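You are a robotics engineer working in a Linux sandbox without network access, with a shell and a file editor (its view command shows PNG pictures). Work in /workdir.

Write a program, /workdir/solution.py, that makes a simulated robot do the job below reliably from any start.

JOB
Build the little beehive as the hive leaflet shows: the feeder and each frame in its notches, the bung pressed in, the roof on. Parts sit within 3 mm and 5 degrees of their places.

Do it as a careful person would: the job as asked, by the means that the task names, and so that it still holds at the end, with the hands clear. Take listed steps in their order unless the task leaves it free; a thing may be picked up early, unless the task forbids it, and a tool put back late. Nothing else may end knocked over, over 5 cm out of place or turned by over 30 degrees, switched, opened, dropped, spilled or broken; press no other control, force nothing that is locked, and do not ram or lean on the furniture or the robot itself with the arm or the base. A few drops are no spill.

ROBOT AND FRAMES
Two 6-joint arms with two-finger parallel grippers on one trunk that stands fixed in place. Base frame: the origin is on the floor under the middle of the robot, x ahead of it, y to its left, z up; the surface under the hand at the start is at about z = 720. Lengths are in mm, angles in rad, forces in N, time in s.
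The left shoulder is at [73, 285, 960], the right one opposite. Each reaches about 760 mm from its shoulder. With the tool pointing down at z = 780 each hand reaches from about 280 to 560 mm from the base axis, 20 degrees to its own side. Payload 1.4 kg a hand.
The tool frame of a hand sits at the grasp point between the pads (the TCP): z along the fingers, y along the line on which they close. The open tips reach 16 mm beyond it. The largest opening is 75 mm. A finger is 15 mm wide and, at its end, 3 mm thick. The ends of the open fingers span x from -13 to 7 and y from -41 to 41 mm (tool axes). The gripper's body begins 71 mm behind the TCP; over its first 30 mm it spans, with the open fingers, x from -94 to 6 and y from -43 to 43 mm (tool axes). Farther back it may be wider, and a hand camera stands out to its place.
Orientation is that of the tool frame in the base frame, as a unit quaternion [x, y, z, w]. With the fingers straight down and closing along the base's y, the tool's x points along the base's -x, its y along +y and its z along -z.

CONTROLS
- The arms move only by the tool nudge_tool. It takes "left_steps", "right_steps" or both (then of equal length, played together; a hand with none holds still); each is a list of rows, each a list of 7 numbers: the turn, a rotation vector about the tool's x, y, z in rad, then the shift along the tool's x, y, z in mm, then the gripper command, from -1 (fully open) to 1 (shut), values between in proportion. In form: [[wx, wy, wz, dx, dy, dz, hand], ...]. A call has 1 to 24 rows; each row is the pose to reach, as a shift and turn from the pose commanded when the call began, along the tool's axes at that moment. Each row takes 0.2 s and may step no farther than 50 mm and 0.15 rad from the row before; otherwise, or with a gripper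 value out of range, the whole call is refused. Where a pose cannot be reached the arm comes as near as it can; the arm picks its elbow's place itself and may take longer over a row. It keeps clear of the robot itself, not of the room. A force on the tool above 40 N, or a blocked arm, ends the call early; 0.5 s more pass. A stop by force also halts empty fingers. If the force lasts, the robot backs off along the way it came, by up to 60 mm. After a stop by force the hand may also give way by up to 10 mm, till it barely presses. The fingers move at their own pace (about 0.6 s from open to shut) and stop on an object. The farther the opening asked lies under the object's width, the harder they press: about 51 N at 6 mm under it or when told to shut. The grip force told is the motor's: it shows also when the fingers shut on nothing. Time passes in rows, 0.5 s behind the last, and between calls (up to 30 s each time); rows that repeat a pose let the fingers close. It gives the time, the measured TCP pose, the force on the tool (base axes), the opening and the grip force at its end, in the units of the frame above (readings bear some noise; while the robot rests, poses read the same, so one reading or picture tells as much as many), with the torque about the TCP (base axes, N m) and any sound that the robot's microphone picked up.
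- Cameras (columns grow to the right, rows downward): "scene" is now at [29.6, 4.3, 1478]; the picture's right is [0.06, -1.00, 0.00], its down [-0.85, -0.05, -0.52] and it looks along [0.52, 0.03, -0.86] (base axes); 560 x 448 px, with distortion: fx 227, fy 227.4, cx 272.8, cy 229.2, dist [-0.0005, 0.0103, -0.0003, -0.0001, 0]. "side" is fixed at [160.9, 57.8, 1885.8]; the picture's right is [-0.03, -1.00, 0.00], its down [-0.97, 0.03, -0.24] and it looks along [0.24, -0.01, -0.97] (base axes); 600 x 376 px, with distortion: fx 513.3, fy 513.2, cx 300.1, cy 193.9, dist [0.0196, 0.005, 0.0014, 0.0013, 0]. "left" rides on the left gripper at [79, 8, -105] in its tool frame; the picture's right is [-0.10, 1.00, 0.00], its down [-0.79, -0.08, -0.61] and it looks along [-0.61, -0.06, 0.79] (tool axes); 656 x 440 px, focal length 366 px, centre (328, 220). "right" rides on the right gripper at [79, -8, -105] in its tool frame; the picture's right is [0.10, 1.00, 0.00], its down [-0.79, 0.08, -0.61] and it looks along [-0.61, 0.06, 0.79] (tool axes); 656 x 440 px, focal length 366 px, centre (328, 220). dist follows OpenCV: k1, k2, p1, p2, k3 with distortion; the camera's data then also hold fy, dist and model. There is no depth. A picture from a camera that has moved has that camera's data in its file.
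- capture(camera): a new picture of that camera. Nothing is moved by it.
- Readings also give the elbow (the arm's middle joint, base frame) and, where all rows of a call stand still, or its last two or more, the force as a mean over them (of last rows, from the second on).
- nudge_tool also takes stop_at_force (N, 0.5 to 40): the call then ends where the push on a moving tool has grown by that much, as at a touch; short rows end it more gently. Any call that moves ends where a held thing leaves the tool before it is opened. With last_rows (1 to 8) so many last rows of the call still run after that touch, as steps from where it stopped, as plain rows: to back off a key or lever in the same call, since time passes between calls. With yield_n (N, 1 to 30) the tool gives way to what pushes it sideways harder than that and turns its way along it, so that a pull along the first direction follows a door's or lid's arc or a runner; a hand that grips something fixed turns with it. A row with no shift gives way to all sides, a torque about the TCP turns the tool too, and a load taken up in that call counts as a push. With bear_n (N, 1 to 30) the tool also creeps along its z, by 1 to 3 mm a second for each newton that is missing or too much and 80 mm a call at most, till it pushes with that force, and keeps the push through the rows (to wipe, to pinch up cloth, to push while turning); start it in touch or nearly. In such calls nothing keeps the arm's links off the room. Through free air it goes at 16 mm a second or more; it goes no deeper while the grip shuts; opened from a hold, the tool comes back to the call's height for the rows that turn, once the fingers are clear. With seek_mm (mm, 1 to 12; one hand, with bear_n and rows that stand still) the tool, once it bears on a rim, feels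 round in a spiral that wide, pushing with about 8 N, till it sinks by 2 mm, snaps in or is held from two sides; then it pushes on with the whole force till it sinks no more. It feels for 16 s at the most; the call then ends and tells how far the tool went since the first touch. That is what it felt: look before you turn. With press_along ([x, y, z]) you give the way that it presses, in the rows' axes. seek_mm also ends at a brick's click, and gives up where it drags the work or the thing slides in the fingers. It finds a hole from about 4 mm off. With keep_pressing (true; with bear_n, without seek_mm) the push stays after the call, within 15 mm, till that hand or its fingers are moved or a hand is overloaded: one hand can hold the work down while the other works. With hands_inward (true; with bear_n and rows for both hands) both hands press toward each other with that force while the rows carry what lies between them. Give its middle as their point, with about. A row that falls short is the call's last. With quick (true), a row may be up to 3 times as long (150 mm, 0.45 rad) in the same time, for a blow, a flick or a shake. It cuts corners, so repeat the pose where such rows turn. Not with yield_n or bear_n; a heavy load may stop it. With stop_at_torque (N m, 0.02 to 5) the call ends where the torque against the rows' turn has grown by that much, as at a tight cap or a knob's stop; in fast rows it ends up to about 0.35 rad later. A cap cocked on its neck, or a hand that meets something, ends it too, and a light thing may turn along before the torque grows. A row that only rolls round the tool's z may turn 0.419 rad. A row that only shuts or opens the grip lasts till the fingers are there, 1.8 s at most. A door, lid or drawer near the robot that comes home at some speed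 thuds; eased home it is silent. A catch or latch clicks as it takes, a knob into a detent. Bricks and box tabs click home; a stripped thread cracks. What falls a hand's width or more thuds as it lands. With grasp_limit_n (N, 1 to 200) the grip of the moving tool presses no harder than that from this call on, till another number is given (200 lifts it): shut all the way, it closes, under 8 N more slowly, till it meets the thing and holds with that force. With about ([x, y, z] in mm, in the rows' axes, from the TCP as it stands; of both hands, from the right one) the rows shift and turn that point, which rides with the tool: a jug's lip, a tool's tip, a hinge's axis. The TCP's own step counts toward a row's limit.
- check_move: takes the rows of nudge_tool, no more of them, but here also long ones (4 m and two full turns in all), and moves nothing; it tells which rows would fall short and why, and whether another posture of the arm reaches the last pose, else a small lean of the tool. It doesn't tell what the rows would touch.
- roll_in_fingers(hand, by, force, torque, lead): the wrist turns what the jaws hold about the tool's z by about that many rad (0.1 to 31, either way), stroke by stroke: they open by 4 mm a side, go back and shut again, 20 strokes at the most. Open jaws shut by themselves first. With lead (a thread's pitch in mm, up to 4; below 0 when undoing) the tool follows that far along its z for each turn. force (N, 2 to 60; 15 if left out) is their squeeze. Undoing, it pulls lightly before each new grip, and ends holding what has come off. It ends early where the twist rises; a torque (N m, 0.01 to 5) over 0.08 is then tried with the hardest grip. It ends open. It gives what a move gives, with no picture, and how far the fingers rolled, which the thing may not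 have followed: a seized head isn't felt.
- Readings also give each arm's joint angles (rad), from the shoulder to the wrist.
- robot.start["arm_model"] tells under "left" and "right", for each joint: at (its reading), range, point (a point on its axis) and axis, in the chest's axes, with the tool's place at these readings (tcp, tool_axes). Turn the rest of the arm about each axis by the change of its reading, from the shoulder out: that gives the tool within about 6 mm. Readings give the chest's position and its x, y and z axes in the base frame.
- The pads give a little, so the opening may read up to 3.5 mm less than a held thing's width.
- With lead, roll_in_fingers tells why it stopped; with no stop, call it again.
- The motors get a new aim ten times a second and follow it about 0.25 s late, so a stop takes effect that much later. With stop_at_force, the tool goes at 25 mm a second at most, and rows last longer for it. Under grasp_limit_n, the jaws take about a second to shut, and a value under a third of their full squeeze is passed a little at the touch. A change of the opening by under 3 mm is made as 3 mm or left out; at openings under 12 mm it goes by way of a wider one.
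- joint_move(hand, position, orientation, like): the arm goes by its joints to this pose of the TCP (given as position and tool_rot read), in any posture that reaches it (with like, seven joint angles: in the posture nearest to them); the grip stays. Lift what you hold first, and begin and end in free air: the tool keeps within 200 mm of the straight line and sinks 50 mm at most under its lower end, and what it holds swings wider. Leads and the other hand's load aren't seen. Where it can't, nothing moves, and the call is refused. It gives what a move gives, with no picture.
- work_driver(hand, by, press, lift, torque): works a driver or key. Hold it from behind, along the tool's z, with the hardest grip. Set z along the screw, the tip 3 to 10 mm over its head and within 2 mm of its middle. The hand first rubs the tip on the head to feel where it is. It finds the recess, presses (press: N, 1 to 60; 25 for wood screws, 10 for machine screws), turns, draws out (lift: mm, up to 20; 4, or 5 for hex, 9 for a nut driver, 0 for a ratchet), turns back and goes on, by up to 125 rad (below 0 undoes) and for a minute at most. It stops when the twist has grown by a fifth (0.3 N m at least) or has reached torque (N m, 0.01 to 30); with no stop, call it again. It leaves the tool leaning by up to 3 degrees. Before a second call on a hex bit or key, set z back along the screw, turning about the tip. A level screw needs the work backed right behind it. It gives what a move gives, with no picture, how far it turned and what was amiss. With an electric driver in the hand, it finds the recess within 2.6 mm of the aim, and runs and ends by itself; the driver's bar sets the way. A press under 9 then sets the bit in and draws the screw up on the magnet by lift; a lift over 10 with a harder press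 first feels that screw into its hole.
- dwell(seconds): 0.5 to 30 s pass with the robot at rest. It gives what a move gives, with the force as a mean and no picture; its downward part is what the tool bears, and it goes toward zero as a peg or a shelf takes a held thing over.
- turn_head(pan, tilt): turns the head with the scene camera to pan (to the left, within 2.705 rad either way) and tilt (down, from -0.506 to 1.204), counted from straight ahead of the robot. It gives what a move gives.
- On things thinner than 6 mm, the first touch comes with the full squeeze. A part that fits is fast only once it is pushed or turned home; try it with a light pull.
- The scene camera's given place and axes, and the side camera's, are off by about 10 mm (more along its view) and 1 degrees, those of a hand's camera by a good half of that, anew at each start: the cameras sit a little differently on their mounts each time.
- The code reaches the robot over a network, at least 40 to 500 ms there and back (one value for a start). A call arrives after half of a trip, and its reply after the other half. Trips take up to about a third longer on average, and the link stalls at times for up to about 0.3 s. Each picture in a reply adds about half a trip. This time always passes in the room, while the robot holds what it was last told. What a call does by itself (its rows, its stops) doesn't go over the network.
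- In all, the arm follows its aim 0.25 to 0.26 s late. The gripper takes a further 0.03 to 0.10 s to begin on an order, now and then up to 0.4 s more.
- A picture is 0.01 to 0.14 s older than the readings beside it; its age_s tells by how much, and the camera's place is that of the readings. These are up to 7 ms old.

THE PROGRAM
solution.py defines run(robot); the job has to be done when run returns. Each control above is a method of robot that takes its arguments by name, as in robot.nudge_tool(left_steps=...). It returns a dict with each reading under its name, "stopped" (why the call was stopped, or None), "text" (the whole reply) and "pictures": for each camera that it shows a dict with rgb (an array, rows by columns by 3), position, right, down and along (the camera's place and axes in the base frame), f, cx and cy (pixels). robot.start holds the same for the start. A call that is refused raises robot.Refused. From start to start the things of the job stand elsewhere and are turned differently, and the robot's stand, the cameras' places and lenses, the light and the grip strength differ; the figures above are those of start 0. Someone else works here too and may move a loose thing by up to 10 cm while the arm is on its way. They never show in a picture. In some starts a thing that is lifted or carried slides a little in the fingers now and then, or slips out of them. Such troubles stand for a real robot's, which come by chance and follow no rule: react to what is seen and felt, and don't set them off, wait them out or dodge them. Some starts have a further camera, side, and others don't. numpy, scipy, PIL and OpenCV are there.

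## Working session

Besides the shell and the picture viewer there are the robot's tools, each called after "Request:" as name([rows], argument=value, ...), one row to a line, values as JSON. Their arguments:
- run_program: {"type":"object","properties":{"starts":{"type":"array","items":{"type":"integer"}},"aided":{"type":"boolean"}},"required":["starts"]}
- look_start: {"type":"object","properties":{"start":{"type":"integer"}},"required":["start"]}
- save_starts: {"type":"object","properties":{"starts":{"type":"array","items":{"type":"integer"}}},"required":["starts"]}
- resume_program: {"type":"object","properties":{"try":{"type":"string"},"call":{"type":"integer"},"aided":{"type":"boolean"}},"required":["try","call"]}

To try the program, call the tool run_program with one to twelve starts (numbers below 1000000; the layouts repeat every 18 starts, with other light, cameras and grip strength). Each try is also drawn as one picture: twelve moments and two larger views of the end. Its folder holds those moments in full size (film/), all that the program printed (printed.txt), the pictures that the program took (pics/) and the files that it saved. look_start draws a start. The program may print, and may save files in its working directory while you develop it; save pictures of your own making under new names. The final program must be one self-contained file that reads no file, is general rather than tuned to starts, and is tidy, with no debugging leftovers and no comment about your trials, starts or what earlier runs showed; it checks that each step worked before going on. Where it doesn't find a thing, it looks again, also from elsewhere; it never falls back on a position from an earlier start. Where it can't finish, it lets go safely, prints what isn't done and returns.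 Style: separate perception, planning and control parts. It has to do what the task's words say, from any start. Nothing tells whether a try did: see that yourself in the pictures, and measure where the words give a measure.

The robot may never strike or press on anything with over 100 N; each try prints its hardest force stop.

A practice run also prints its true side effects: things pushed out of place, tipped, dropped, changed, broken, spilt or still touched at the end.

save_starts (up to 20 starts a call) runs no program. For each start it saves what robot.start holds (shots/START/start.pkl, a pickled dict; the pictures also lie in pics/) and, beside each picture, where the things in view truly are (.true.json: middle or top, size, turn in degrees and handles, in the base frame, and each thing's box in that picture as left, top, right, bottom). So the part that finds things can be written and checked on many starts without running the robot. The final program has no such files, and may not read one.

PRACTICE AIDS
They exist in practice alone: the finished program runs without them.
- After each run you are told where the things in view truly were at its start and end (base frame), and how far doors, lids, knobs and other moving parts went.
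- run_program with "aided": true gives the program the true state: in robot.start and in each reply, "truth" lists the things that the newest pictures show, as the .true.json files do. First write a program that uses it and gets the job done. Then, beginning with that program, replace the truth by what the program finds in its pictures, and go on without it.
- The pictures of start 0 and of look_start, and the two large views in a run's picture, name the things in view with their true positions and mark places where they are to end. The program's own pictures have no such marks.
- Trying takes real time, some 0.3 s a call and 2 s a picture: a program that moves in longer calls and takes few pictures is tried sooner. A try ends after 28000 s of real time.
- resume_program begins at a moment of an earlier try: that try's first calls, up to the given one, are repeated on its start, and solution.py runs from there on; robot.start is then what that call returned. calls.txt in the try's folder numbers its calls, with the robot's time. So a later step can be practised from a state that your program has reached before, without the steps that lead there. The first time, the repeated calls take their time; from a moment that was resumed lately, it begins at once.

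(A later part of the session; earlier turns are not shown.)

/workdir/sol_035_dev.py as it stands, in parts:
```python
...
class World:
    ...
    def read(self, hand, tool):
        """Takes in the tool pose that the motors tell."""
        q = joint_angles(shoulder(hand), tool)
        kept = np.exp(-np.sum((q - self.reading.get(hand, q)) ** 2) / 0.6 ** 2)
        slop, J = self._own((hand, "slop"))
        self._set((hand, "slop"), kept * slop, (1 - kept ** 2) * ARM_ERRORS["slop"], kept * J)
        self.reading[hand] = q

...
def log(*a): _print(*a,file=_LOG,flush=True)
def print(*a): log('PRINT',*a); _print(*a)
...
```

```bash
cd /workdir; cat src/h_moves.py
```

```text
# ======================================================================================
# Planning II: which hand takes a part how, and where it changes its grip on the way
# ======================================================================================

APPROACH, POKE_HEIGHT = 55.0, 35.0
TOUCH = 0.15  # kg with which a hand bears on what it is to stay in touch with
YAWS = [turn("z", yaw) for yaw in range(0, 360, 30)]


def offset_of(name, A, B):
    """How far the corners of a part lie apart in two poses, at most."""
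    part = part_of(name)
    corners = apply(A, part.body.corners)
    return min(np.linalg.norm(corners - apply(B @ T, part.body.corners), axis=1).max() for T in part.alike)


def misfit(world, name):
    """How far a part's middle lies beside its place, how far its corners lie above it, and how far it is turned."""
    seat, part = SEATS[name], part_of(name)
    T = inverse(world.pose(seat.base) @ seat.place) @ world.pose(name)
    T = min((T @ alike for alike in part.alike), key=lambda T: abs(yaw_of(T)))
    return (np.linalg.norm((apply(T, part.body.middle) - part.body.middle)[:2]),
            (apply(T, part.body.corners) - part.body.corners)[:, 2].max(), abs(yaw_of(T)))


def is_seated(world, name, slack=0.0):
    return (misfit(world, name) < SEATS[name].limits + slack).all()


def free_height(part, T, bodies):
    """How far a part must rise from T to be clear of the things round it."""
    heights = np.arange(20.0, 140.0, 5.0)
    gaps = distances(apply(T, part.skin) + heights[:, None, None] * UP, bodies, 12.0).min(1)
    return heights[np.argmax(gaps >= min(gaps.max(), 12.0) - 0.5)]


def handover_poses(part):
    """Poses of a part in free air, where both hands can reach it."""
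    faces = [turn("x", a) for a in (0, 90, 180, 270)] + [turn("y", a) for a in (90, 270)]
    return [shift(400, 0, 1030) @ turn("z", yaw) @ turn("x", tilt) @ face @ pose(-part.body.middle)
            for yaw in range(0, 360, 30) for tilt in (0, 30, -30) for face in faces]


def free_places(world, name, rests):
    """Poses in which a part, lying in one of the given ways, has room on the table or on the left board."""
    part, bodies = part_of(name), obstacles(world, world.pile(name))
    spots = [shift(x, y, BOARD - TABLE) for x in (-130, -70, 0) for y in (320, 390)]
    if part.body.radius < 100:
        spots += [shift(x, y) for x in (-170, -110, 0) for y in (-500, -430, -170, -80, 80, 170)]
    poses = [world.site() @ spot @ yaw @ rest for spot in spots for yaw in YAWS for rest in rests]
    return [T for T in poses if distances(apply(shift(z=16) @ T, part.skin), bodies, 15.0).min() > 14]


def resting_poses(world, name):
    """Where a part can be set down upright, to be taken anew."""
    if name == "crown":
        return [world.pose("box") @ shift(z=BOX_HEIGHT) @ yaw for yaw in YAWS]
    return [] if name == "slide" else free_places(world, name, part_of(name).rests[:1])


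@functools.lru_cache(maxsize=None)
def pair_cost(giving, taking):
    """Cost of one hand joining the other on a part; infinite where they would touch."""
    balls = arm_balls(round(taking.opening))
    balls = balls[balls[:, 0] == 6]
    bodies = [gripper_body(round(giving.opening)), gripper_body(round(giving.width))]
    bodies += [body for link, body in LINK_BODIES if link == 6]
    poses = [inverse(giving.T @ shift(z=-a)) @ taking.T @ shift(z=-b)
             for a, b in ((0, 0), (0, 20), (0, 50), (20, 0), (50, 0))]
    gaps = distances(apply(np.array(poses), balls[:, 1:4]), [(body, pose()) for body in bodies], balls[:, 4] + 20)
    least = (gaps - balls[:, 4]).min()
    return np.inf if least < 6 else (20 - least) / 14


class Stop:
    """A pose of a part on its way, where a hand takes it or lets it go, and the pose near it that is clear of all."""

    def __init__(self, T, clear=None, in_air=False):
        self.T, self.clear, self.in_air = T, T if in_air else clear, in_air
        self.resting = self.clear is None


Leg = collections.namedtuple("Leg", "hand grasp start end")


class Itinerary:
    """Finds the cheapest way to bring a part to one of several goals; the first grasp may come askew.

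    Costs are first reckoned from reach alone. Clearance is only checked for the way that looks
    best, over and over, until that way proves free."""

    def __init__(self, world, name, goals, askew=0, shunned=(), caution=1.0):
        self.world, self.name, self.part, self.askew = world, name, part_of(name), askew
        self.holder = world.holder[name] if world.holder[name] in SIDE else None
        self.grasps = list(self.part.grasps)
        self.least_margin, self.least_gap = 0.08 * caution, 1.2 * caution
        if self.holder:
            self.least_margin, self.least_gap = 0.06 * caution - 0.02, 0.0
            width = world.width[self.holder]
            near = min(self.grasps, key=lambda g: abs(g.width - width) + sum(gap(g.T, inverse(world.value[name]))))
            self.grasps.append(Grasp(inverse(world.value[name]), near.width, near.opening, 0.0, cant=near.cant))
        self.bodies = obstacles(world, world.pile(name))
        self.stops, self.costs, self.checked = [], {hand: [] for hand in SIDE}, set()
        self.add([Stop(world.pose(name) @ turn("z", askew)), *goals])
        self.goals = np.arange(1, len(self.stops))
        self.pairs = np.zeros((len(self.grasps),) * 2)
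        for hand, failed in shunned:
            apart = np.array([gap(failed.T, grasp.T) for grasp in self.grasps])
            self.costs[hand] += 1.5 * np.exp(-((apart / 20) ** 2).sum(1))

    def add(self, stops):
        tools = np.array([stop.T for stop in stops])[:, None] @ np.array([grasp.T for grasp in self.grasps])
        fitting = np.array([[stop.resting or not grasp.cant for grasp in self.grasps] for stop in stops])
        for hand in SIDE:
            space = Space(self.world, hand, ())
            q, margin = space.solve(tools)
            margin = np.minimum(margin, space.solve(tools @ shift(z=-APPROACH))[1])
            cost = 4 * np.maximum(0.3 - margin, 0) + 0.1 * q[..., 4] ** 2 + 0.03 * q[..., 5] ** 2
            cost += 0.5 * np.array([grasp.cost for grasp in self.grasps])
            cost[~fitting | (margin <= self.least_margin)] = np.inf
            self.costs[hand] = np.vstack([*self.costs[hand], *cost])
        self.stops += stops

    def check(self, s, hand, g):
        """Works out the true cost of a grasp at a stop, and of the next cheapest ones there too."""
        stop, costs = self.stops[s], self.costs[hand][s]
        if stop.clear is None:
            stop.clear = shift(z=free_height(self.part, stop.T, self.bodies)) @ stop.T
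        askew = 0 if s else self.askew
        around = Space(self.world, hand, self.bodies)
        itself = Space(self.world, hand, [(self.part.body, stop.T @ turn("z", -askew))] * (self.name != "bung"))
        for k in [g, *[k for k in np.argsort(costs) if (s, hand, k) not in self.checked and k != g][:5]]:
            self.checked.add((s, hand, k))
            if np.isfinite(costs[k]):
                grasp = self.grasps[k].turned(askew)
                T = stop.T @ grasp.T
                coming = itself.solve(np.array([T @ shift(z=-d) for d in (0, 10, 22, 36, APPROACH)]))[0]
                rising, margin = around.solve(np.array([blend(stop.T, stop.clear, t) for t in (0.3, 0.6, 1)]) @ grasp.T)
                own = itself.clearance(coming, grasp.opening, 4.0).min() if k < len(self.part.grasps) else 4.0
                other = min(*around.clearance(coming, grasp.opening, 7.0), *around.clearance(rising, grasp.width, 7.0))
                if min(own, other) > self.least_gap and margin.min() > self.least_margin:
                    costs[k] += 0.2 * (4 - own) + 0.04 * (7 - other) ** 2 + 2 * max(0.2 - margin.min(), 0)
                else:
                    costs[k] = np.inf

    def arms_meet(self, s, giver, g, taker, k):
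        stop, width = self.stops[s], self.grasps[k].opening
        space = Space(self.world, giver, ())
        links = link_poses(space.base, space.solve(stop.T @ self.grasps[g].T)[0])
        space = Space(self.world, taker, [(body, links[link]) for link, body in LINK_BODIES])
        tools = np.array([stop.T @ self.grasps[k].T @ shift(z=-d) for d in (0, APPROACH)])
        return space.clearance(space.solve(tools)[0], width).min() < 12

    def cheapest(self, changes):
        """The best way with so many changes of grip, as legs: (hand, grasp, stop it is brought to)."""
        in_air = np.array([stop.in_air for stop in self.stops])
        usable = np.arange(len(self.stops)) > self.goals[-1]
        ways = {hand: [(self.costs[hand][s, g], [(hand, g, s)])
                       for g, s in enumerate(self.goals[self.costs[hand][self.goals].argmin(0)])] for hand in SIDE}
        for _ in range(changes):
            longer = {hand: [(np.inf, [])] * len(self.grasps) for hand in SIDE}
            for giver, taker in itertools.product(SIDE, SIDE):
                taking = self.costs[taker] + [cost for cost, _ in ways[taker]]
                reached = np.isfinite(taking.min(1) + self.costs[giver].min(1))
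                stops = np.flatnonzero(usable & reached & (~in_air | (giver != taker)))
                grips = np.flatnonzero(np.isfinite(taking[stops]).any(0))
                if len(stops):
                    total = (self.costs[giver][stops, :, None] + taking[np.ix_(stops, grips)][:, None]
                             + np.where(in_air[stops, None, None], self.pairs[:, grips], 0.5))
                    for g, options in enumerate(total.transpose(1, 0, 2)):
                        s, k = np.unravel_index(options.argmin(), options.shape)
                        if options[s, k] < longer[giver][g][0]:
                            longer[giver][g] = (options[s, k], [(giver, g, stops[s])] + ways[taker][grips[k]][1])
            ways = longer
        if self.holder:
            return ways[self.holder][-1]
        whole = [(cost + self.costs[hand][0, g], legs) for hand in SIDE for g, (cost, legs) in enumerate(ways[hand])]
        return min(whole, key=lambda way: way[0])

    def proves_free(self, legs):
        starts = [None if self.holder else 0] + [s for _, _, s in legs]
        for (giver, g, s), (taker, k, _) in zip(legs, legs[1:]):
            if self.stops[s].in_air and ("pairs", g) not in self.checked:
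                self.checked.add(("pairs", g))
                self.pairs[g] = [pair_cost(self.grasps[g], other) for other in self.grasps]
                return False
        unchecked = [(s, hand, g) for (hand, g, end), start in zip(legs, starts) for s in (start, end)
                     if s is not None and (s, hand, g) not in self.checked]
        for entry in unchecked:
            if entry not in self.checked:
                self.check(*entry)
        for (giver, g, s), (taker, k, _) in zip(legs, legs[1:]):
            if not unchecked and self.stops[s].in_air and self.arms_meet(s, giver, g, taker, k):
                self.costs[taker][s, k] = np.inf
                return False
        return not unchecked

    def plan(self, most_changes=2):
        for changes in range(most_changes + 1):
            if changes == 1:
                self.add([Stop(T) for T in resting_poses(self.world, self.name)]
                         + [Stop(T, in_air=True) for T in handover_poses(self.part)])
            for _ in range(400):
                cost, legs = self.cheapest(changes)
                if not np.isfinite(cost):
                    break
                if self.proves_free(legs):
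                    return [Leg(hand, self.grasps[g].turned(0 if k else self.askew), self.stops[start], self.stops[s])
                            for k, ((hand, g, s), start) in enumerate(zip(legs, [0] + [s for _, _, s in legs]))]
        return None


def plan_legs(world, name, shunned=()):
    """The legs of a part's way to its seat; None where there is no way."""
    seat = SEATS[name]
    place = world.pose(seat.base) @ seat.place
    goals = [Stop(place @ T, place @ seat.hover @ T) for T in part_of(name).alike]
    turnable = name == "crown" and world.holder[name] not in SIDE
    for caution, askew in itertools.product((1.0, 0.3), (0, 15, -15, 30, -30, 42, -42) if turnable else (0,)):
        legs = Itinerary(world, name, goals, askew, shunned, caution).plan()
        if legs:
            return legs
    return None


def plan_put_away(world, name):
    """The leg by which a held part is laid down on a free place: as it can rest, or else as it is held."""
    held = pose(rotation=world.pose(name)[:3, :3])
    for rests in (part_of(name).rests, [shift(z=-apply(held, part_of(name).body.corners)[:, 2].min()) @ held]):
        goals = [Stop(T) for T in free_places(world, name, rests)]
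        legs = goals and Itinerary(world, name, goals).plan(0)
        if legs:
            return legs[0]
    return None


# Poses of shut fingers whose tips touch the origin from above.
POKES = np.array([grasp.T for yaw in range(0, 180, 15)
                  for grasp in pinches((0, 0, 0), turn("z", yaw)[:3, 1], -UP, 0, range(0, 51, 10))])


class Poke(collections.namedtuple("Poke", "hand spot lean shifts weight")):
    """Shut fingers that lean so are set on a spot of a part, and drawn through these shifts with this weight (kg)."""

    def tool(self, part_pose):
        return pose((part_pose @ self.spot)[:3, 3]) @ self.lean


def top_of(world, name):
    """The point of a part's top that lies over its middle; None for a hollow part."""
    body, T = part_of(name).body, world.pose(name)
    line = apply(T, body.middle) + np.arange(body.radius, -body.radius, -0.2)[:, None] * UP
    inside = np.min([solid.depth(apply(inverse(T), line)) for solid in body.solids], 0) < 0
    return line[inside.argmax()] if inside.any() else None


def plan_poke(world, name, point, shifts=np.zeros((1, 3)), weight=0.0):
    """The hand and the pose in which shut fingers press on a point of a part with the least strain, and stay
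    free while they draw it through these shifts; None if there is none."""
    spaces, options = {hand: Space(world, hand, obstacles(world, world.pile(name))) for hand in SIDE}, []
    way = np.array([pose(point + offset) for offset in (*shifts, *(shifts[[0, -1]] + POKE_HEIGHT * UP))])
    for hand, poke in itertools.product(SIDE, POKES):
        q, margin = spaces[hand].solve(way @ poke)
        if margin.min() > 0.04:
            lag = np.abs(sag(q[0], 1.0))
            options.append((lag.max() + 0.4 * lag[3:].sum() + 0.2 * max(0.3 - margin.min(), 0), hand, poke, q))
    for _, hand, poke, q in sorted(options, key=lambda option: option[0]):
        if spaces[hand].clearance(q, 0, 5.0).min() > 3:
            return Poke(hand, inverse(world.pose(name)) @ pose(point), poke, shifts, weight)
    return None


def is_graspable(world, name, T):
    """Whether a part that lies at T has a grasp that is well in reach and clear of the things round it."""
    bodies, grasps = obstacles(world, world.pile(name)), part_of(name).grasps
    for hand, opening in itertools.product(SIDE, {grasp.opening for grasp in grasps}):
        space = Space(world, hand, bodies)
        q, margin = space.solve(np.array([T @ grasp.T for grasp in grasps if grasp.opening == opening]))
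        if (margin > 0.25).any() and space.clearance(q[margin > 0.25], opening, 8.0).max() > 2:
            return True
    return False


def drag_holds(world, name, ways):
    """The holds by which fingertips can draw a part, the best first: where they stand, which of these directions it
    can go in, how far they move before it follows, how far it is drawn at most, and the weight (kg) to bear with.
    They pull on a handle from behind; on a bare top they slip a little, and would slide downhill."""
    part, T = part_of(name), world.pose(name)
    firm = 0.4 + 2 * part.mass
    if len(part.hooks):
        near, far = sorted(apply(T, part.hooks), key=lambda point: point[0])
        pull = (near - far) * [1, 1, 0]
        homeward = ways @ unit(pull) > 0.85
        return [(far, homeward, 0.2 * pull, np.inf, TOUCH), (near + 0.1 * (far - near), homeward, 0 * pull, 62.0, firm)]
    normal = T[:3, np.abs(T[2, :3]).argmax()]
    return [(top_of(world, name), ways @ normal * normal[2] < 0.1, np.zeros(3), np.inf, firm)]


def plan_drag(world, name, step=12.0):
    """The poke by which a low part that no grasp reaches is drawn into the open; None if there is none."""
    part, T = part_of(name), world.pose(name)
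    skin, size = apply(T, part.skin), part.body.high - part.body.low
    if top_of(world, name) is None or size[np.abs(T[2, :3]).argmax()] > size.min():
        return None
    shifts = np.array([(x, y, 0) for x in step * np.arange(-15, 16) for y in step * np.arange(-15, 16)])
    moves, start = shifts - shifts[:, None], len(shifts) // 2
    bodies = [(ROOMY_TRUNK, pose()), (BEYOND_THE_TABLE, world.site())] + scenery(world, world.pile(name))
    gaps = distances(skin + 4 * UP + shifts[:, None], bodies, 15.0).min(1)
    lengths = np.linalg.norm(moves, axis=2)
    lengths *= (lengths < 1.5 * step) * (gaps > min(gaps[start], 3) - 1) * (1 + (15 - gaps) / 5)
    worth_trying = (np.abs(shifts).max(1) < 4 * step) | ~(shifts / step % 2).any(1)
    graspable = functools.cache(lambda goal: is_graspable(world, name, pose(shifts[goal]) @ T))
    for point, possible, slack, farthest, weight in drag_holds(world, name, unit(moves)):
        costs, before = dijkstra(lengths * possible, indices=start, return_predecessors=True)
        for goal in np.argsort(costs)[1:np.isfinite(costs).sum()]:
            if worth_trying[goal] and graspable(goal):
                path = [goal]
                while path[0] != start:
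                    path.insert(0, before[path[0]])
                way = [shifts[k] + slack for k in path[1:] if np.linalg.norm(shifts[k]) < farthest]
                poke = plan_poke(world, name, point, np.array([shifts[start], *way]), weight)
                if poke:
                    return poke
    return None
```

```bash
cd /workdir; export OMP_NUM_THREADS=1 OPENBLAS_NUM_THREADS=1; cat q8.py; cat show.py; python show.py out 2 1.0 037_start145 128 132 148 150; awk '/^PLAN roof/{f=1} f' runs/037_start145/log.txt | cut -c1-150 | tail -n +121 | grep -v "None 0.00"
```

```text
# q8.py part run shots: belief after the look (replayed) drawn in; part magenta, base yellow, crown cyan
from lib import *
name,run=sys.argv[1:3]; I=[];L=[]
for n in map(int,sys.argv[3:]):
    w,h,p=load(run,n); e=Eyes(None,w); e.see_base(h,p,SEATS[name].base); e.see_held(h,p,name); v=View(w,h,p)
    items=[(name,v.back@w.pose(name)),(SEATS[name].base,v.back@w.pose(SEATS[name].base),(255,255,0))]
    if name=='roof': items.append(('crown',v.back@w.pose('crown'),(0,255,0)))
    I.append(overlay(v,items,1.5)); L.append('%d %s'%(n,h))
cv2.imwrite('v/out.png',montage(I,2,L,1.0))
# show.py out cols scale run n...   : pictures with the belief after them (next shot's world is not used) drawn in
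from lib import *
out,cols,scale,run=sys.argv[1],int(sys.argv[2]),float(sys.argv[3]),sys.argv[4]; I=[];L=[]
for n in map(int,sys.argv[5:]):
    w,h,p=load(run,n); v=View(w,h,p)
    I.append(overlay(v,[] if os.environ.get('RAW') else [(k,v.back@w.pose(k)) for k in w.holder],scale)); L.append('%d %s'%(n,h))
cv2.imwrite('v/'+out+'.png',montage(I,cols,L,1.0))
  feel False [ 2.  34.6] [-7.3, 0.7, -1.2] call 512
shot 153 left call 514 t 1096 real 4708 cpu 353 mem 564
shot 154 right call 515 t 1096 real 4712 cpu 353 mem 564
   see box True 0.80 n278 [ 0.1  0.  -0.3 -0.   0.   0. ]
   see roof True 0.66/0.65/0.68/0.69 n164 [ 0.5  0.5  0.7  0.7 -0.1  0.2]
  line_up [1.2 0.3] call 519
  feel False [ 3.5 36.6] [3.1, -1.0, 0.5] call 521
shot 155 left call 523 t 1109 real 4768 cpu 355 mem 564
shot 156 right call 524 t 1109 real 4772 cpu 355 mem 564
   see box True 0.80 n280 [ 0.2 -0.1 -0.1  0.  -0.  -0. ]
   see roof True 0.77/0.76/0.77/0.76 n174 [-0.1 -0.4 -0.8  1.3 -0.  -0. ]
  line_up [1.8 1. ] call 528
  feel False [0.8 7.1] [-2.5, -0.5, 2.4] call 534
shot 157 left call 536 t 1128 real 4900 cpu 357 mem 564
shot 158 right call 537 t 1128 real 4906 cpu 357 mem 564
   see box True 0.76/0.76 n277 [ 0.4 -0.1 -0.2 -0.   0.1 -0.1]
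   see roof True 0.78 n186 [-0.1  1.3 -1.   0.6  0.2 -0. ]
  line_up [2.2 0.8] call 541
  feel True [2.2 6.2] [-0.2, 0.6, 2.0] call 546
  bear -0.15 [556.4   6.1 901.3] [-0.2, 0.0, 4.6] call 547
shot 159 left call 548 t 1144 real 5022 cpu 358 mem 564
shot 160 right call 549 t 1144 real 5030 cpu 358 mem 564
   see box True 0.81 n214 [ 0.4 -0.1 -0.1 -0.   0.  -0.1]
   see roof True 0.72/0.72/0.71/0.72 n265 [-1.7 -1.6  2.3 -0.2 -0.5 -0.8]
  misfit roof [3.8 0.4 0.2] sd [1.9 1.3 0.5 0.2 0.3 0.5] [-2.6 -2.7 94.8]
shot 161 left call 551 t 1150 real 5075 cpu 360 mem 564
shot 162 right call 552 t 1150 real 5081 cpu 361 mem 564
   see box True 0.75/0.75 n276 [-0.1  0.2 -0.4  0.   0.1 -0.2]
   see roof True 0.68/0.72/0.76/0.75 n174 [ 1.3 -1.7  0.1 -0.6 -0.1 -2.2]
  line_up [ 1.2 -0.6] call 555
  feel True [1.1 4.7] [-6.8, 1.6, -1.2] call 560
  bear -0.15 [556.    6.6 902.3] [2.8, -1.4, 1.2] call 561
shot 163 left call 562 t 1166 real 5180 cpu 363 mem 564
shot 164 right call 563 t 1166 real 5189 cpu 363 mem 564
   see box True 0.80 n216 [-1.4 -0.4 -0.4 -0.1  0.1  0.1]
   see roof True 0.70/0.70/0.72/0.70 n268 [-2.  -3.2  1.5  0.1 -0.5 -0. ]
  misfit roof [4.6 0.5 0.4] sd [1.  0.6 0.6 0.2 0.4 0.3] [-3.5 -3.  95.1]
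shot 165 left call 565 t 1172 real 5244 cpu 365 mem 564
shot 166 right call 566 t 1172 real 5250 cpu 365 mem 564
   see box True 0.76/0.77 n277 [-0.1  0.5 -0.3  0.1  0.1  0. ]
   see roof True 0.68/0.70/0.73/0.69 n168 [ 0.9  5.1  0.1 -0.3  0.2 -0.7]
  line_up [ 0.5 -0.6] call 567
  feel False [1.4 7. ] [1.0, -0.2, 2.4] call 573
PRINT Trouble: the roof did not go into its place.
  fingers left 0 15.7 57.1 [1.4, -0.4, 2.0]
  misfit roof [0.7 6.5 0.2] sd [1.  1.  0.8 0.4 0.4 0.4] [ -0.1  -1.  100.1]
  go right [ 185.  -506.8 1227.7] call 576
PRINT Trouble: there is no room to lay the roof down.
  fingers left 0 15.7 57.1 [-0.2, 0.0, -3.8]
  misfit roof [ 2.7 43.9  0.4] sd [1.1 1.1 1.  0.4 0.4 0.5] [ -2.7   0.2 138.5]
PLAN roof ['l w15 t79 a0 @[ 0.  7. 57.]']
  go left [558.5   6.8 961.4] call 579
  go right [ 395.2 -118.4 1024.6] call 580
shot 167 left call 581 t 1204 real 5470 cpu 369 mem 564
   see roof True 0.94 n107 [ 0.   0.8  1.3  0.9 -0.1 -0.1]
shot 168 right call 584 t 1209 real 5493 cpu 369 mem 564
   see box True 0.80 n223 [ 2.3  3.2  0.5  0.1 -0.4  0.2]
   see roof True 0.76/0.79/0.80/0.81 n244 [-2.7 -2.1 -0.2  0.8  0.2 -0.6]
  line_up [3.4 0.3] call 584
shot 169 left call 586 t 1213 real 5519 cpu 371 mem 564
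   see roof True 0.95 n107 [-0.1 -0.9  0.7 -1.   0.  -0. ]
shot 170 right call 587 t 1213 real 5529 cpu 372 mem 564
   see box True 0.77/0.80 n220 [-0.2 -0.1 -0.3 -0.   0.1 -0. ]
   see roof True 0.68/0.68/0.68/0.67 n255 [-0.3  0.5 -0.6  1.4 -0.2  0.1]
  line_up [0.9 0.2] call 588
  feel True [1.7 6.1] [-6.2, 1.6, 1.4] call 593
  bear -0.15 [557.1  10.2 901. ] [-1.5, 0.4, 1.0] call 594
shot 171 left call 595 t 1227 real 5624 cpu 374 mem 564
shot 172 right call 596 t 1227 real 5632 cpu 374 mem 564
   see box True 0.82 n168 [ 0.2 -0.2  0.  -0.  -0.  -0.1]
   see roof True 0.78 n348 [ 0.1 -0.5  1.   0.1 -0.2 -0.4]
  misfit roof [1.9 3.1 0.1] sd [0.8 0.5 0.8 0.3 0.3 0.2] [-2.4 -0.3 95.5]
  bear 0.0 [557.    9.4 901.9] [3.8, -0.6, -0.4] call 597
  fingers left 40 39.7 0.1 [-0.3, 0.2, -0.2]
  misfit roof [1.8 2.4 0.2] sd [1.6 1.4 1.5 1.  1.1 1. ] [-2.1  0.1 95.1]
shot 173 left call 600 t 1234 real 5687 cpu 375 mem 564
   see roof True 0.59/0.58 n104 [ 0.9  3.6 -0.7 -0.6 -0.6  0.2]
shot 174 right call 601 t 1234 real 5696 cpu 376 mem 564
   see box True 0.82 n168 [-0.2  0.  -0.1 -0.   0.1 -0. ]
   see roof True 0.78 n383 [ 0.6 -0.7 -0.7  0.4 -0.1 -0.2]
  misfit roof [1.4 0.  0.3] sd [0.7 0.5 0.7 0.3 0.3 0.2] [-1.3 -0.2 94. ]
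  misfit roof [1.4 0.  0.3] sd [0.7 0.5 0.7 0.3 0.3 0.2] [-1.3 -0.2 94. ]
  misfit roof [1.4 0.  0.3] sd [0.7 0.5 0.7 0.3 0.3 0.2] [-1.3 -0.2 94. ]
  go left [ 189.4  506.7 1234.4] call 602
  go right [ 190.2 -505.6 1229.3] call 603
PRINT The hive is built.
```

View /workdir/v/out.png

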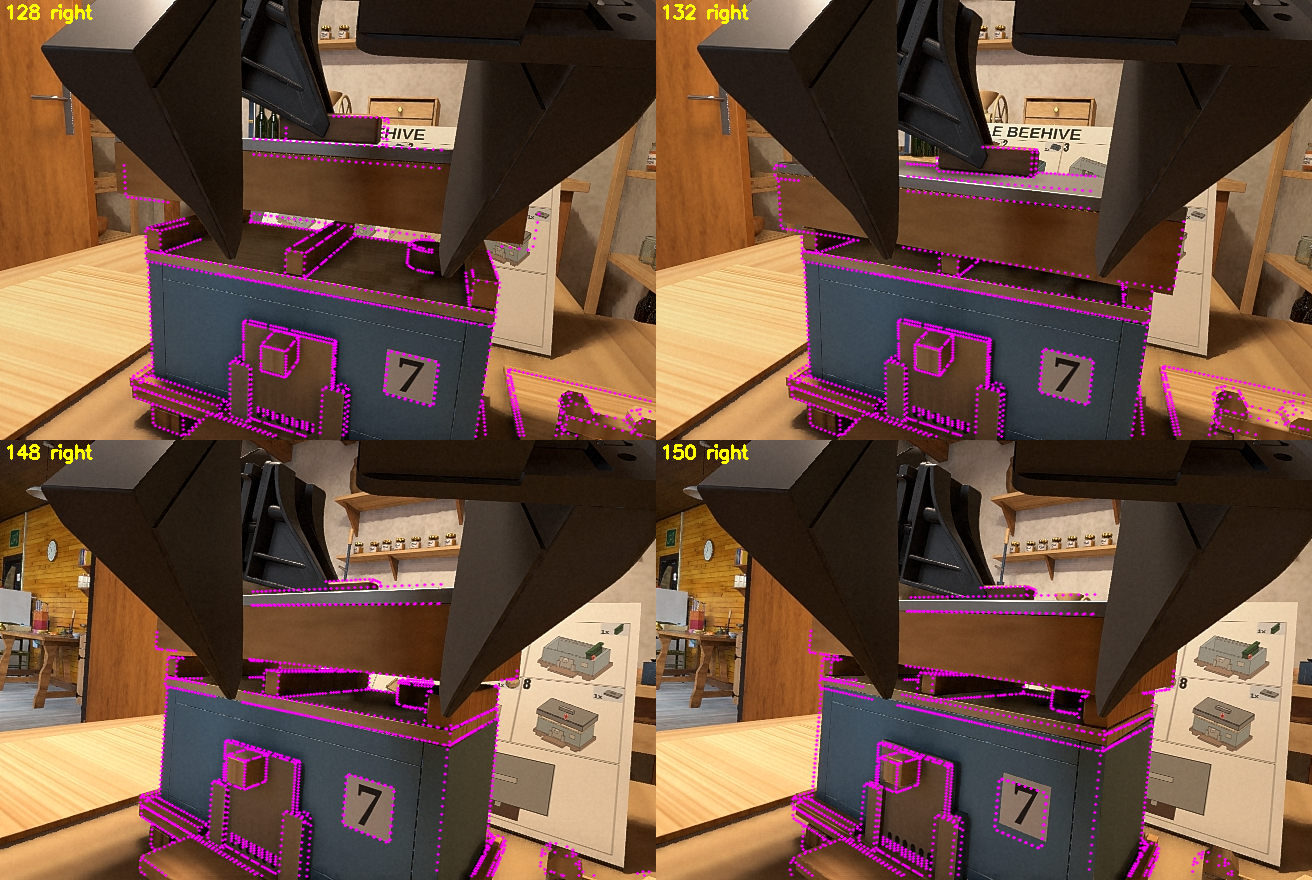

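```bash
cd /workdir; export OMP_NUM_THREADS=1 OPENBLAS_NUM_THREADS=1; awk '/^PLAN box/{f=1} /^PLAN slide/{f=0} f' runs/037_start155/log.txt | cut -c1-150 | head -70; python - <<'E'
import glob,re,collections
C=collections.Counter();N=collections.Counter()
for d in glob.glob('runs/03[4-7]_start*'):
    try: L=open(d+'/log.txt').read().split('\n')
    except: continue
    cur=None
    for i,l in enumerate(L):
        m=re.match(r"PLAN (\w+)(?: \d)? \['(.)",l)
        if m: cur=m[1]; hand=m[2]
        if l.startswith('  feel') and cur:
            j=i
            while not(L[j].startswith('shot') and L[j].split()[2][0]==hand): j-=1
            s=[x.split()[2] if x.split()[1]!='frame' else x.split()[3] for x in L[j+1:j+3] if x.startswith('   see')]
            C[cur,tuple(s),'True' in l]+=1
for k in sorted(C): print(k,C[k])
E
```

```text
PLAN box ['l w13 t11 a0 @[-60.   0.  69.]']
  go left [255.8 358.1 861. ] call 34
shot 15 left call 35 t 211 real 1108 cpu 206 mem 630
   see box True 0.84 n632 [ 3.  -2.3  1.6 -0.3  0.   0.7]
  line_up [ 0.6 -0.3] call 36
  line_up [ 0.4 -0.6] call 39
  fingers left 0 13.9 58.2 [1.9, 0.5, 0.5]
shot 16 left call 42 t 222 real 1156 cpu 207 mem 630
   see box True 0.83 n342 [ 0.2 -0.   0.5 -0.  -0.2 -0. ]
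PLAN box ['l w13 t12 a0 @[-60.  -0.  67.]']
  go left [401.1 -48.5 856.4] call 44
  go right [ 289.6 -255.2  965.8] call 45
shot 17 left call 46 t 235 real 1232 cpu 209 mem 630
   see floor True 0.85 n154 [ 0.4 -1.2  1.2 -0.1 -0.1 -0.1]
   see box True 0.81 n347 [-0.3 -0.5 -2.5 -0.3  0.2 -0.2]
shot 18 right call 47 t 235 real 1240 cpu 210 mem 630
   see floor True 0.77/0.77 n422 [-2.2  0.7 -0.7  0.1  0.2  0.1]
   see box True 0.86 n416 [-0.9  0.3 -1.5  0.4 -0.  -0.1]
  line_up [ 2.1 -0.9] call 48
shot 19 left call 50 t 240 real 1265 cpu 211 mem 630
   see floor True 0.88 n50 [-0.3  0.1 -0.1  0.   0.   0. ]
   see box True 0.85 n347 [ 0.3 -0.5  1.3 -0.4 -0.1  0. ]
shot 20 right call 51 t 240 real 1273 cpu 212 mem 630
   see floor True 0.78/0.77 n406 [ 0.3 -0.1  0.4  0.  -0.  -0. ]
   see box True 0.86 n416 [-0.4  0.  -0.8  0.4  0.1 -0. ]
  line_up [ 0.6 -0.2] call 52
  feel True [0.6 4.8] [3.3, -1.2, -2.1] call 53
  bear -0.15 [400.5 -45.8 828.7] [5.4, -6.7, -0.4] call 54
shot 21 left call 55 t 247 real 1303 cpu 213 mem 630
   see floor True 0.87 n32 [-1.2 -1.  -0.2 -0.2  0.2 -0.2]
   see box True 0.84 n345 [ 0.2 -0.6  0.5 -0.5 -0.1 -0. ]
shot 22 right call 56 t 247 real 1311 cpu 214 mem 630
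   see floor True 0.61/0.79 n352 [ 6.6 -1.5  0.2  0.1 -0.1 -1.1]
   see box True 0.86 n394 [-0.1  0.4  6.5  2.9 -0.6  0.2]
  misfit box [ 2.2 12.7  0.8] sd [0.6 1.3 0.9 0.3 0.2 0.2] [-1.4  1.7 36.3]
shot 23 left call 58 t 251 real 1331 cpu 215 mem 630
   see floor True 0.27/0.88 n29 [ 4.9 -4.   3.3 -0.5 -0.6 -0.5]
   see box True 0.84 n348 [-0.1 -1.3  3.   1.   0.1 -0.2]
shot 24 right call 59 t 251 real 1340 cpu 216 mem 630
   see floor True 0.77/0.77 n417 [-0.3  0.7 -0.7 -0.1  0.1  0.1]
   see box True 0.87 n425 [-0.6  1.4  0.5 -0.2 -0.4  0. ]
  line_up [1.1 0.3] call 60
  feel True [1.1 4.4] [0.5, -1.2, -3.2] call 61
  bear -0.15 [402.9 -39.3 822. ] [1.6, -0.6, -0.2] call 62
shot 25 left call 63 t 258 real 1374 cpu 217 mem 630
   see floor True 0.94 n30 [-1.   0.8 -0.5  0.2  0.2 -0. ]
   see box True 0.82 n348 [ 0.2  0.   0.1  0.3 -0.1  0.1]
shot 26 right call 64 t 258 real 1382 cpu 218 mem 630
   see floor True 0.77/0.76 n414 [-0.5  0.2 -0.3 -0.   0.  -0. ]
   see box True 0.87 n382 [-0.7  1.7 -0.   0.   0.2 -0.1]
  misfit box [ 1.6 -0.3  0. ] sd [0.4 0.6 0.5 0.2 0.2 0.2] [-1.   1.5 29.1]
  bear 0.0 [403.3 -38.9 822.3] [0.6, -0.3, -0.8] call 65
  fingers left 42 41.8 0.1 [1.1, -1.7, -0.9]
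  misfit box [ 2.  -0.3  0.1] sd [1.6 1.6 1.3 1.  1.  1. ] [-1.   2.  29.1]
shot 27 left call 68 t 266 real 1410 cpu 219 mem 630
   see floor True 0.90 n34 [ 0.1  0.8 -0.3  0.2  0.  -0. ]
   see box True 0.84 n628 [ 0.5 -1.9 -0.5 -0.4 -0.   0.1]
  misfit box [ 0.7 -0.5  0.1] sd [0.4 0.6 0.7 0.3 0.2 0.2] [-0.5  0.4 28.9]
  misfit box [ 0.7 -0.5  0.1] sd [0.4 0.6 0.7 0.3 0.2 0.2] [-0.5  0.4 28.9]
  misfit box [ 0.7 -0.5  0.1] sd [0.4 0.6 0.7 0.3 0.2 0.2] [-0.5  0.4 28.9]
  misfit slide [431.7   5.8 166.8] sd [3.6 3.1 4.  0.9 1.1 1.1] [-104.2 -439.9    1.4]
('box', ('None', 'True'), True) 1
('box', ('True', 'True'), True) 18
('bung', ('True', 'True'), True) 27
('crown', ('None', 'True'), True) 17
('crown', ('True', 'True'), True) 33
('feeder', ('True', 'True'), True) 18
('frame', ('True', 'None'), True) 1
('frame', ('True', 'True'), False) 1
('frame', ('True', 'True'), True) 90
('roof', ('None', 'None'), False) 17
('roof', ('None', 'None'), True) 6
('roof', ('None', 'True'), False) 1
('roof', ('None', 'True'), True) 12
('roof', ('True', 'True'), True) 2
('slide', ('True', 'True'), True) 18
```

```bash
cd /workdir; cat src/e_world.py; ls runs/037_start155 | grep -v '^s[0-9]'
```

```text
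# ======================================================================================
# Perception II: one Kalman filter over the arms' errors and the places of all parts
# ======================================================================================

SLOP = np.radians(0.12)
FLEX = np.array([0, 0.001, 0.001, 0.008, 0.018, 0.008])
STRAIN = np.diag(np.radians([0.2, 0.2, 0.2, 0.7, 1.0, 0.7]) ** 2)


def spread(mm, degrees):
    """Covariance of a twist; each of the two may be one number or three."""
    return np.diag(np.r_[np.broadcast_to(mm, 3), np.radians(np.broadcast_to(degrees, 3))] ** 2.0)


def doubt_about(centre, mm, degrees):
    """Covariance of a part that may have shifted, and turned about a point or pose given in its own axes."""
    A = adjoint(centre if centre.ndim == 2 else pose(centre))
    return A @ spread(mm, degrees) @ A.T


ARM_ERRORS = {"offset": np.diag(np.radians([1.5, 1.5, 2, 2, 2, 2]) ** 2),
              "flex": np.diag([0, 0.002, 0.002, 0.009, 0.009, 0.012]) ** 2,
              "slop": np.eye(6) * SLOP ** 2,
              "strain": np.zeros((6, 6)),
              "base": spread(7, 0.7),
              "mount": spread(4.5, 0.7),
              "lens": np.diag([0.003, 2.5, 2.5, 0.008]) ** 2}


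def chain(a, b):
    """Product of two poses, each with the Jacobian of its twist."""
    return a[0] @ b[0], adjoint(inverse(b[0])) @ a[1] + b[1]


def seen_from(a, b):
    return chain((inverse(a[0]), -adjoint(a[0]) @ a[1]), b)


class World:
    """What is believed of the arms and parts. A part's pose is kept in the axes of the hand or part that holds it."""

    def __init__(self):
        self.value, self.rows, self.P = {}, {}, np.zeros((0, 0))
        self.holder, self.reading, self.told, self.width = {}, {}, {}, {}
        self.load = {hand: (0.0, FINGERTIP) for hand in SIDE}
        self.surveyed_site, self.cramped = None, False
        for hand in SIDE:
            for key, covariance in ARM_ERRORS.items():
                usual = {"base": shoulder(hand), "mount": CAMERA_MOUNT[hand], "flex": FLEX}
                self._set((hand, key), usual.get(key, np.zeros(len(covariance))), covariance)

    def _set(self, key, value, covariance, J=None):
        """Gives a key a new value: a function of the state so far (J), plus fresh uncertainty."""
        size = len(covariance)
        J = np.zeros((size, len(self.P))) if J is None else J
        if key not in self.rows:
            self.rows[key] = slice(len(self.P), len(self.P) + size)
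            self.P, J = np.pad(self.P, (0, size)), np.pad(J, ((0, 0), (0, size)))
        rows, cross = self.rows[key], J @ self.P
        self.P[rows], self.P[:, rows] = cross, cross.T
        self.P[rows, rows] = cross @ J.T + covariance
        self.value[key] = value

    def _own(self, key):
        return self.value[key], np.eye(len(self.P))[self.rows[key]]

    # ---- the arms

    def read(self, hand, tool):
        """Takes in the tool pose that the motors tell."""
        q = joint_angles(shoulder(hand), tool)
        kept = np.exp(-np.sum((q - self.reading.get(hand, q)) ** 2) / 0.6 ** 2)
        slop, J = self._own((hand, "slop"))
        self._set((hand, "slop"), kept * slop, (1 - kept ** 2) * ARM_ERRORS["slop"], kept * J)
        self.reading[hand] = q

    def strain(self, hand, touching):
        """While a hand presses on something, its joints bend further by an unknown amount."""
        self._set((hand, "strain"), np.zeros(6), STRAIN * touching)

    def held(self, hand):
        return next((name for name, holder in self.holder.items() if holder == hand), None)

    def bear(self, hand, weight):
        """Notes how much weight (kg) bears on a hand: at the middle of its part, or else on its fingertips."""
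        name = self.held(hand)
        self.load[hand] = (weight, apply(self.value[name], part_of(name).body.middle) if name else FINGERTIP)

    def _torques(self, hand, q):
        return gravity_torques(link_poses(shoulder(hand), q), *self.load[hand])

    def bias(self, hand, q):
        """How far the true joint angles lie from those read."""
        return (self.value[hand, "offset"] + self.value[hand, "slop"] + self.value[hand, "strain"]
                + self.value[hand, "flex"] * self._torques(hand, q))

    def links(self, hand):
        return link_poses(self.value[hand, "base"], self.posture(hand))

    def tool(self, hand):
        base, J = self._own((hand, "base"))
        links = self.links(hand)
        back = inverse(links[-1])
        J = adjoint(back @ base) @ J
        turns = np.array([adjoint(back @ link)[:, 3 + axis] for link, axis in zip(links, JOINT_AXES)]).T
        for key in ("offset", "slop", "strain"):
            J[:, self.rows[hand, key]] = turns
        J[:, self.rows[hand, "flex"]] = turns * self._torques(hand, self.reading[hand])
        return links[-1], J

    def camera(self, hand):
        return chain(self.tool(hand), self._own((hand, "mount")))

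    def reading_for(self, hand, posture):
        """The joint angles that the motors will tell when the arm truly has this posture."""
        return posture - self.bias(hand, posture - self.value[hand, "offset"])

    # ---- the parts

    def frame(self, name):
        """Pose and Jacobian of a part, or of a hand's tool."""
        if name in SIDE:
            return self.tool(name)
        holder = self.holder[name]
        return chain(self.frame(holder), self._own(name)) if holder else self._own(name)

    def pose(self, name):
        if name in SIDE:
            return self.links(name)[-1]
        return self.pose(self.holder[name]) @ self.value[name] if self.holder[name] else self.value[name]

    def site(self):
        """The axes in which the table is laid out: those of the hive's floor as the survey finds it."""
        return self.pose("floor") if self.surveyed_site is None else self.surveyed_site

    def posture(self, hand):
        return self.reading[hand] + self.bias(hand, self.reading[hand])

    def put(self, name, T, covariance, on=None, holder=None):
        """Believes a part to have the pose T, in the room or relative to another frame."""
        place = (T, np.zeros((6, len(self.P))))
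        place = chain(self.frame(on), place) if on else place
        place = seen_from(self.frame(holder), place) if holder else place
        self._set(name, place[0], covariance, place[1])
        self.holder[name] = holder

    def hand_to(self, name, holder, covariance):
        self.put(name, pose(), covariance, on=name, holder=holder)

    def root(self, name):
        """The part at the bottom of the pile that this one belongs to."""
        holder = self.holder[name]
        return name if holder is None or holder in SIDE else self.root(holder)

    def pile(self, name):
        """A part and all that it carries."""
        return [name] + [above for other, holder in self.holder.items() if holder == name for above in self.pile(other)]

    def doubt(self, key, covariance):
        self.P[self.rows[key], self.rows[key]] += covariance

    def forget(self, name):
        self.holder.pop(name, None)

    def relative(self, a, b):
        """Pose of b in a, and its covariance."""
        T, J = seen_from(self.frame(a), self.frame(b))
        return T, J @ self.P @ J.T

    def sideways_doubt(self, a, b):
        """By how much (mm) the place of b on a may be wrong."""
        return np.sqrt(np.linalg.eigvalsh(self.relative(a, b)[1][:2, :2]).max())

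    def in_camera(self, hand, name, doubts=()):
        """Pose of a part in a camera, and its covariance with some further doubts (keys with covariances)."""
        T, J = seen_from(self.camera(hand), self.frame(name))
        more = sum(J[:, self.rows[key]] @ covariance @ J[:, self.rows[key]].T for key, covariance in doubts)
        return T, J @ self.P @ J.T + more + spread(0.2, 0.05)

    # ---- measurements

    def _update(self, measure, information, pull):
        """Iterated update; measure() gives the measurement's offset from the belief, and its Jacobian."""
        prior, step = dict(self.value), np.zeros(len(self.P))
        for _ in range(3):
            offset, H = measure()
            gain = self.P @ H.T @ np.linalg.inv(np.eye(len(H)) + information @ H @ self.P @ H.T)
            step = gain @ (pull + information @ (offset + H @ step))
            for key, value in prior.items():
                change = step[self.rows[key]]
                self.value[key] = value @ from_twist(change) if value.ndim == 2 else value + change
        self.P = self.P - gain @ information @ H @ self.P
        self.P = (self.P + self.P.T) / 2

    def take_match(self, hand, name, match, lens):
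        """Learns from a fit in a picture; the worse it fits, the less it is trusted."""
        def measure():
            T, J = seen_from(self.camera(hand), self.frame(name))
            now, lens_J = self._own((hand, "lens"))
            return np.r_[to_twist(inverse(T) @ match.T), lens - now], np.vstack([J, lens_J])

        noise = np.pad(spread(0.15, 0.05) + match.rivalry, (0, 4))
        soften = np.linalg.inv(np.eye(10) * np.exp(12 * max(0.85 - match.score, 0)) + match.information @ noise)
        self._update(measure, soften @ match.information, soften @ match.pull)

    def take_fact(self, a, b, T, covariance):
        """Learns that b has the pose T in a."""
        def measure():
            now, J = seen_from(self.frame(a), self.frame(b))
            return to_twist(inverse(now) @ T), J

        self._update(measure, np.linalg.inv(covariance), np.zeros(6))


# In the site's axes: the leaflet behind the hive and the shelf to its right.
SURROUNDINGS = Body([*[block((168 + 0.25 * z, 380), (-215, 215), (z, z + 55)) for z in range(0, 275, 55)],
                     block((-700, 700), (-1200, -652), (-700, 1200))], 0)


def arm_bodies(world, hand, posture=None):
    links = world.links(hand) if posture is None else link_poses(world.value[hand, "base"], posture)
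    return [(gripper_body(round(world.width[hand])), links[-1])] + [(body, links[k]) for k, body in LINK_BODIES]


def scenery(world, without=()):
    """Bodies and their poses: what stands round the hive, and all parts but those named."""
    bodies = [(part_of(name).body, world.pose(name)) for name in world.holder if name not in without]
    return bodies + ([(SURROUNDINGS, world.site())] if "floor" in world.holder else [])


def distances(points, bodies, limit):
    """Distance of points (any shape) from the nearest body, no more than limit."""
    flat = points.reshape(-1, 3)
    out = np.broadcast_to(limit, points.shape[:-1]).astype(float).ravel()
    low, high = flat.min(0) - out.max(), flat.max(0) + out.max()
    for body, T in bodies:
        middle, half = apply(T, body.middle), np.abs(T[:3, :3]) @ (body.high - body.middle)
        if (middle + half > low).all() and (middle - half < high).all():
            out = body.distance(apply(inverse(T), flat), out)
    return out.reshape(points.shape[:-1])
calls.pkl
calls.txt
film
film.png
log.txt
pics
printed.txt
solution.py
trace.txt
```

```bash
cd /workdir; export OMP_NUM_THREADS=1 OPENBLAS_NUM_THREADS=1; python q8.py box 037_start155 19 20 22 26
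```

```text
(no output)
```

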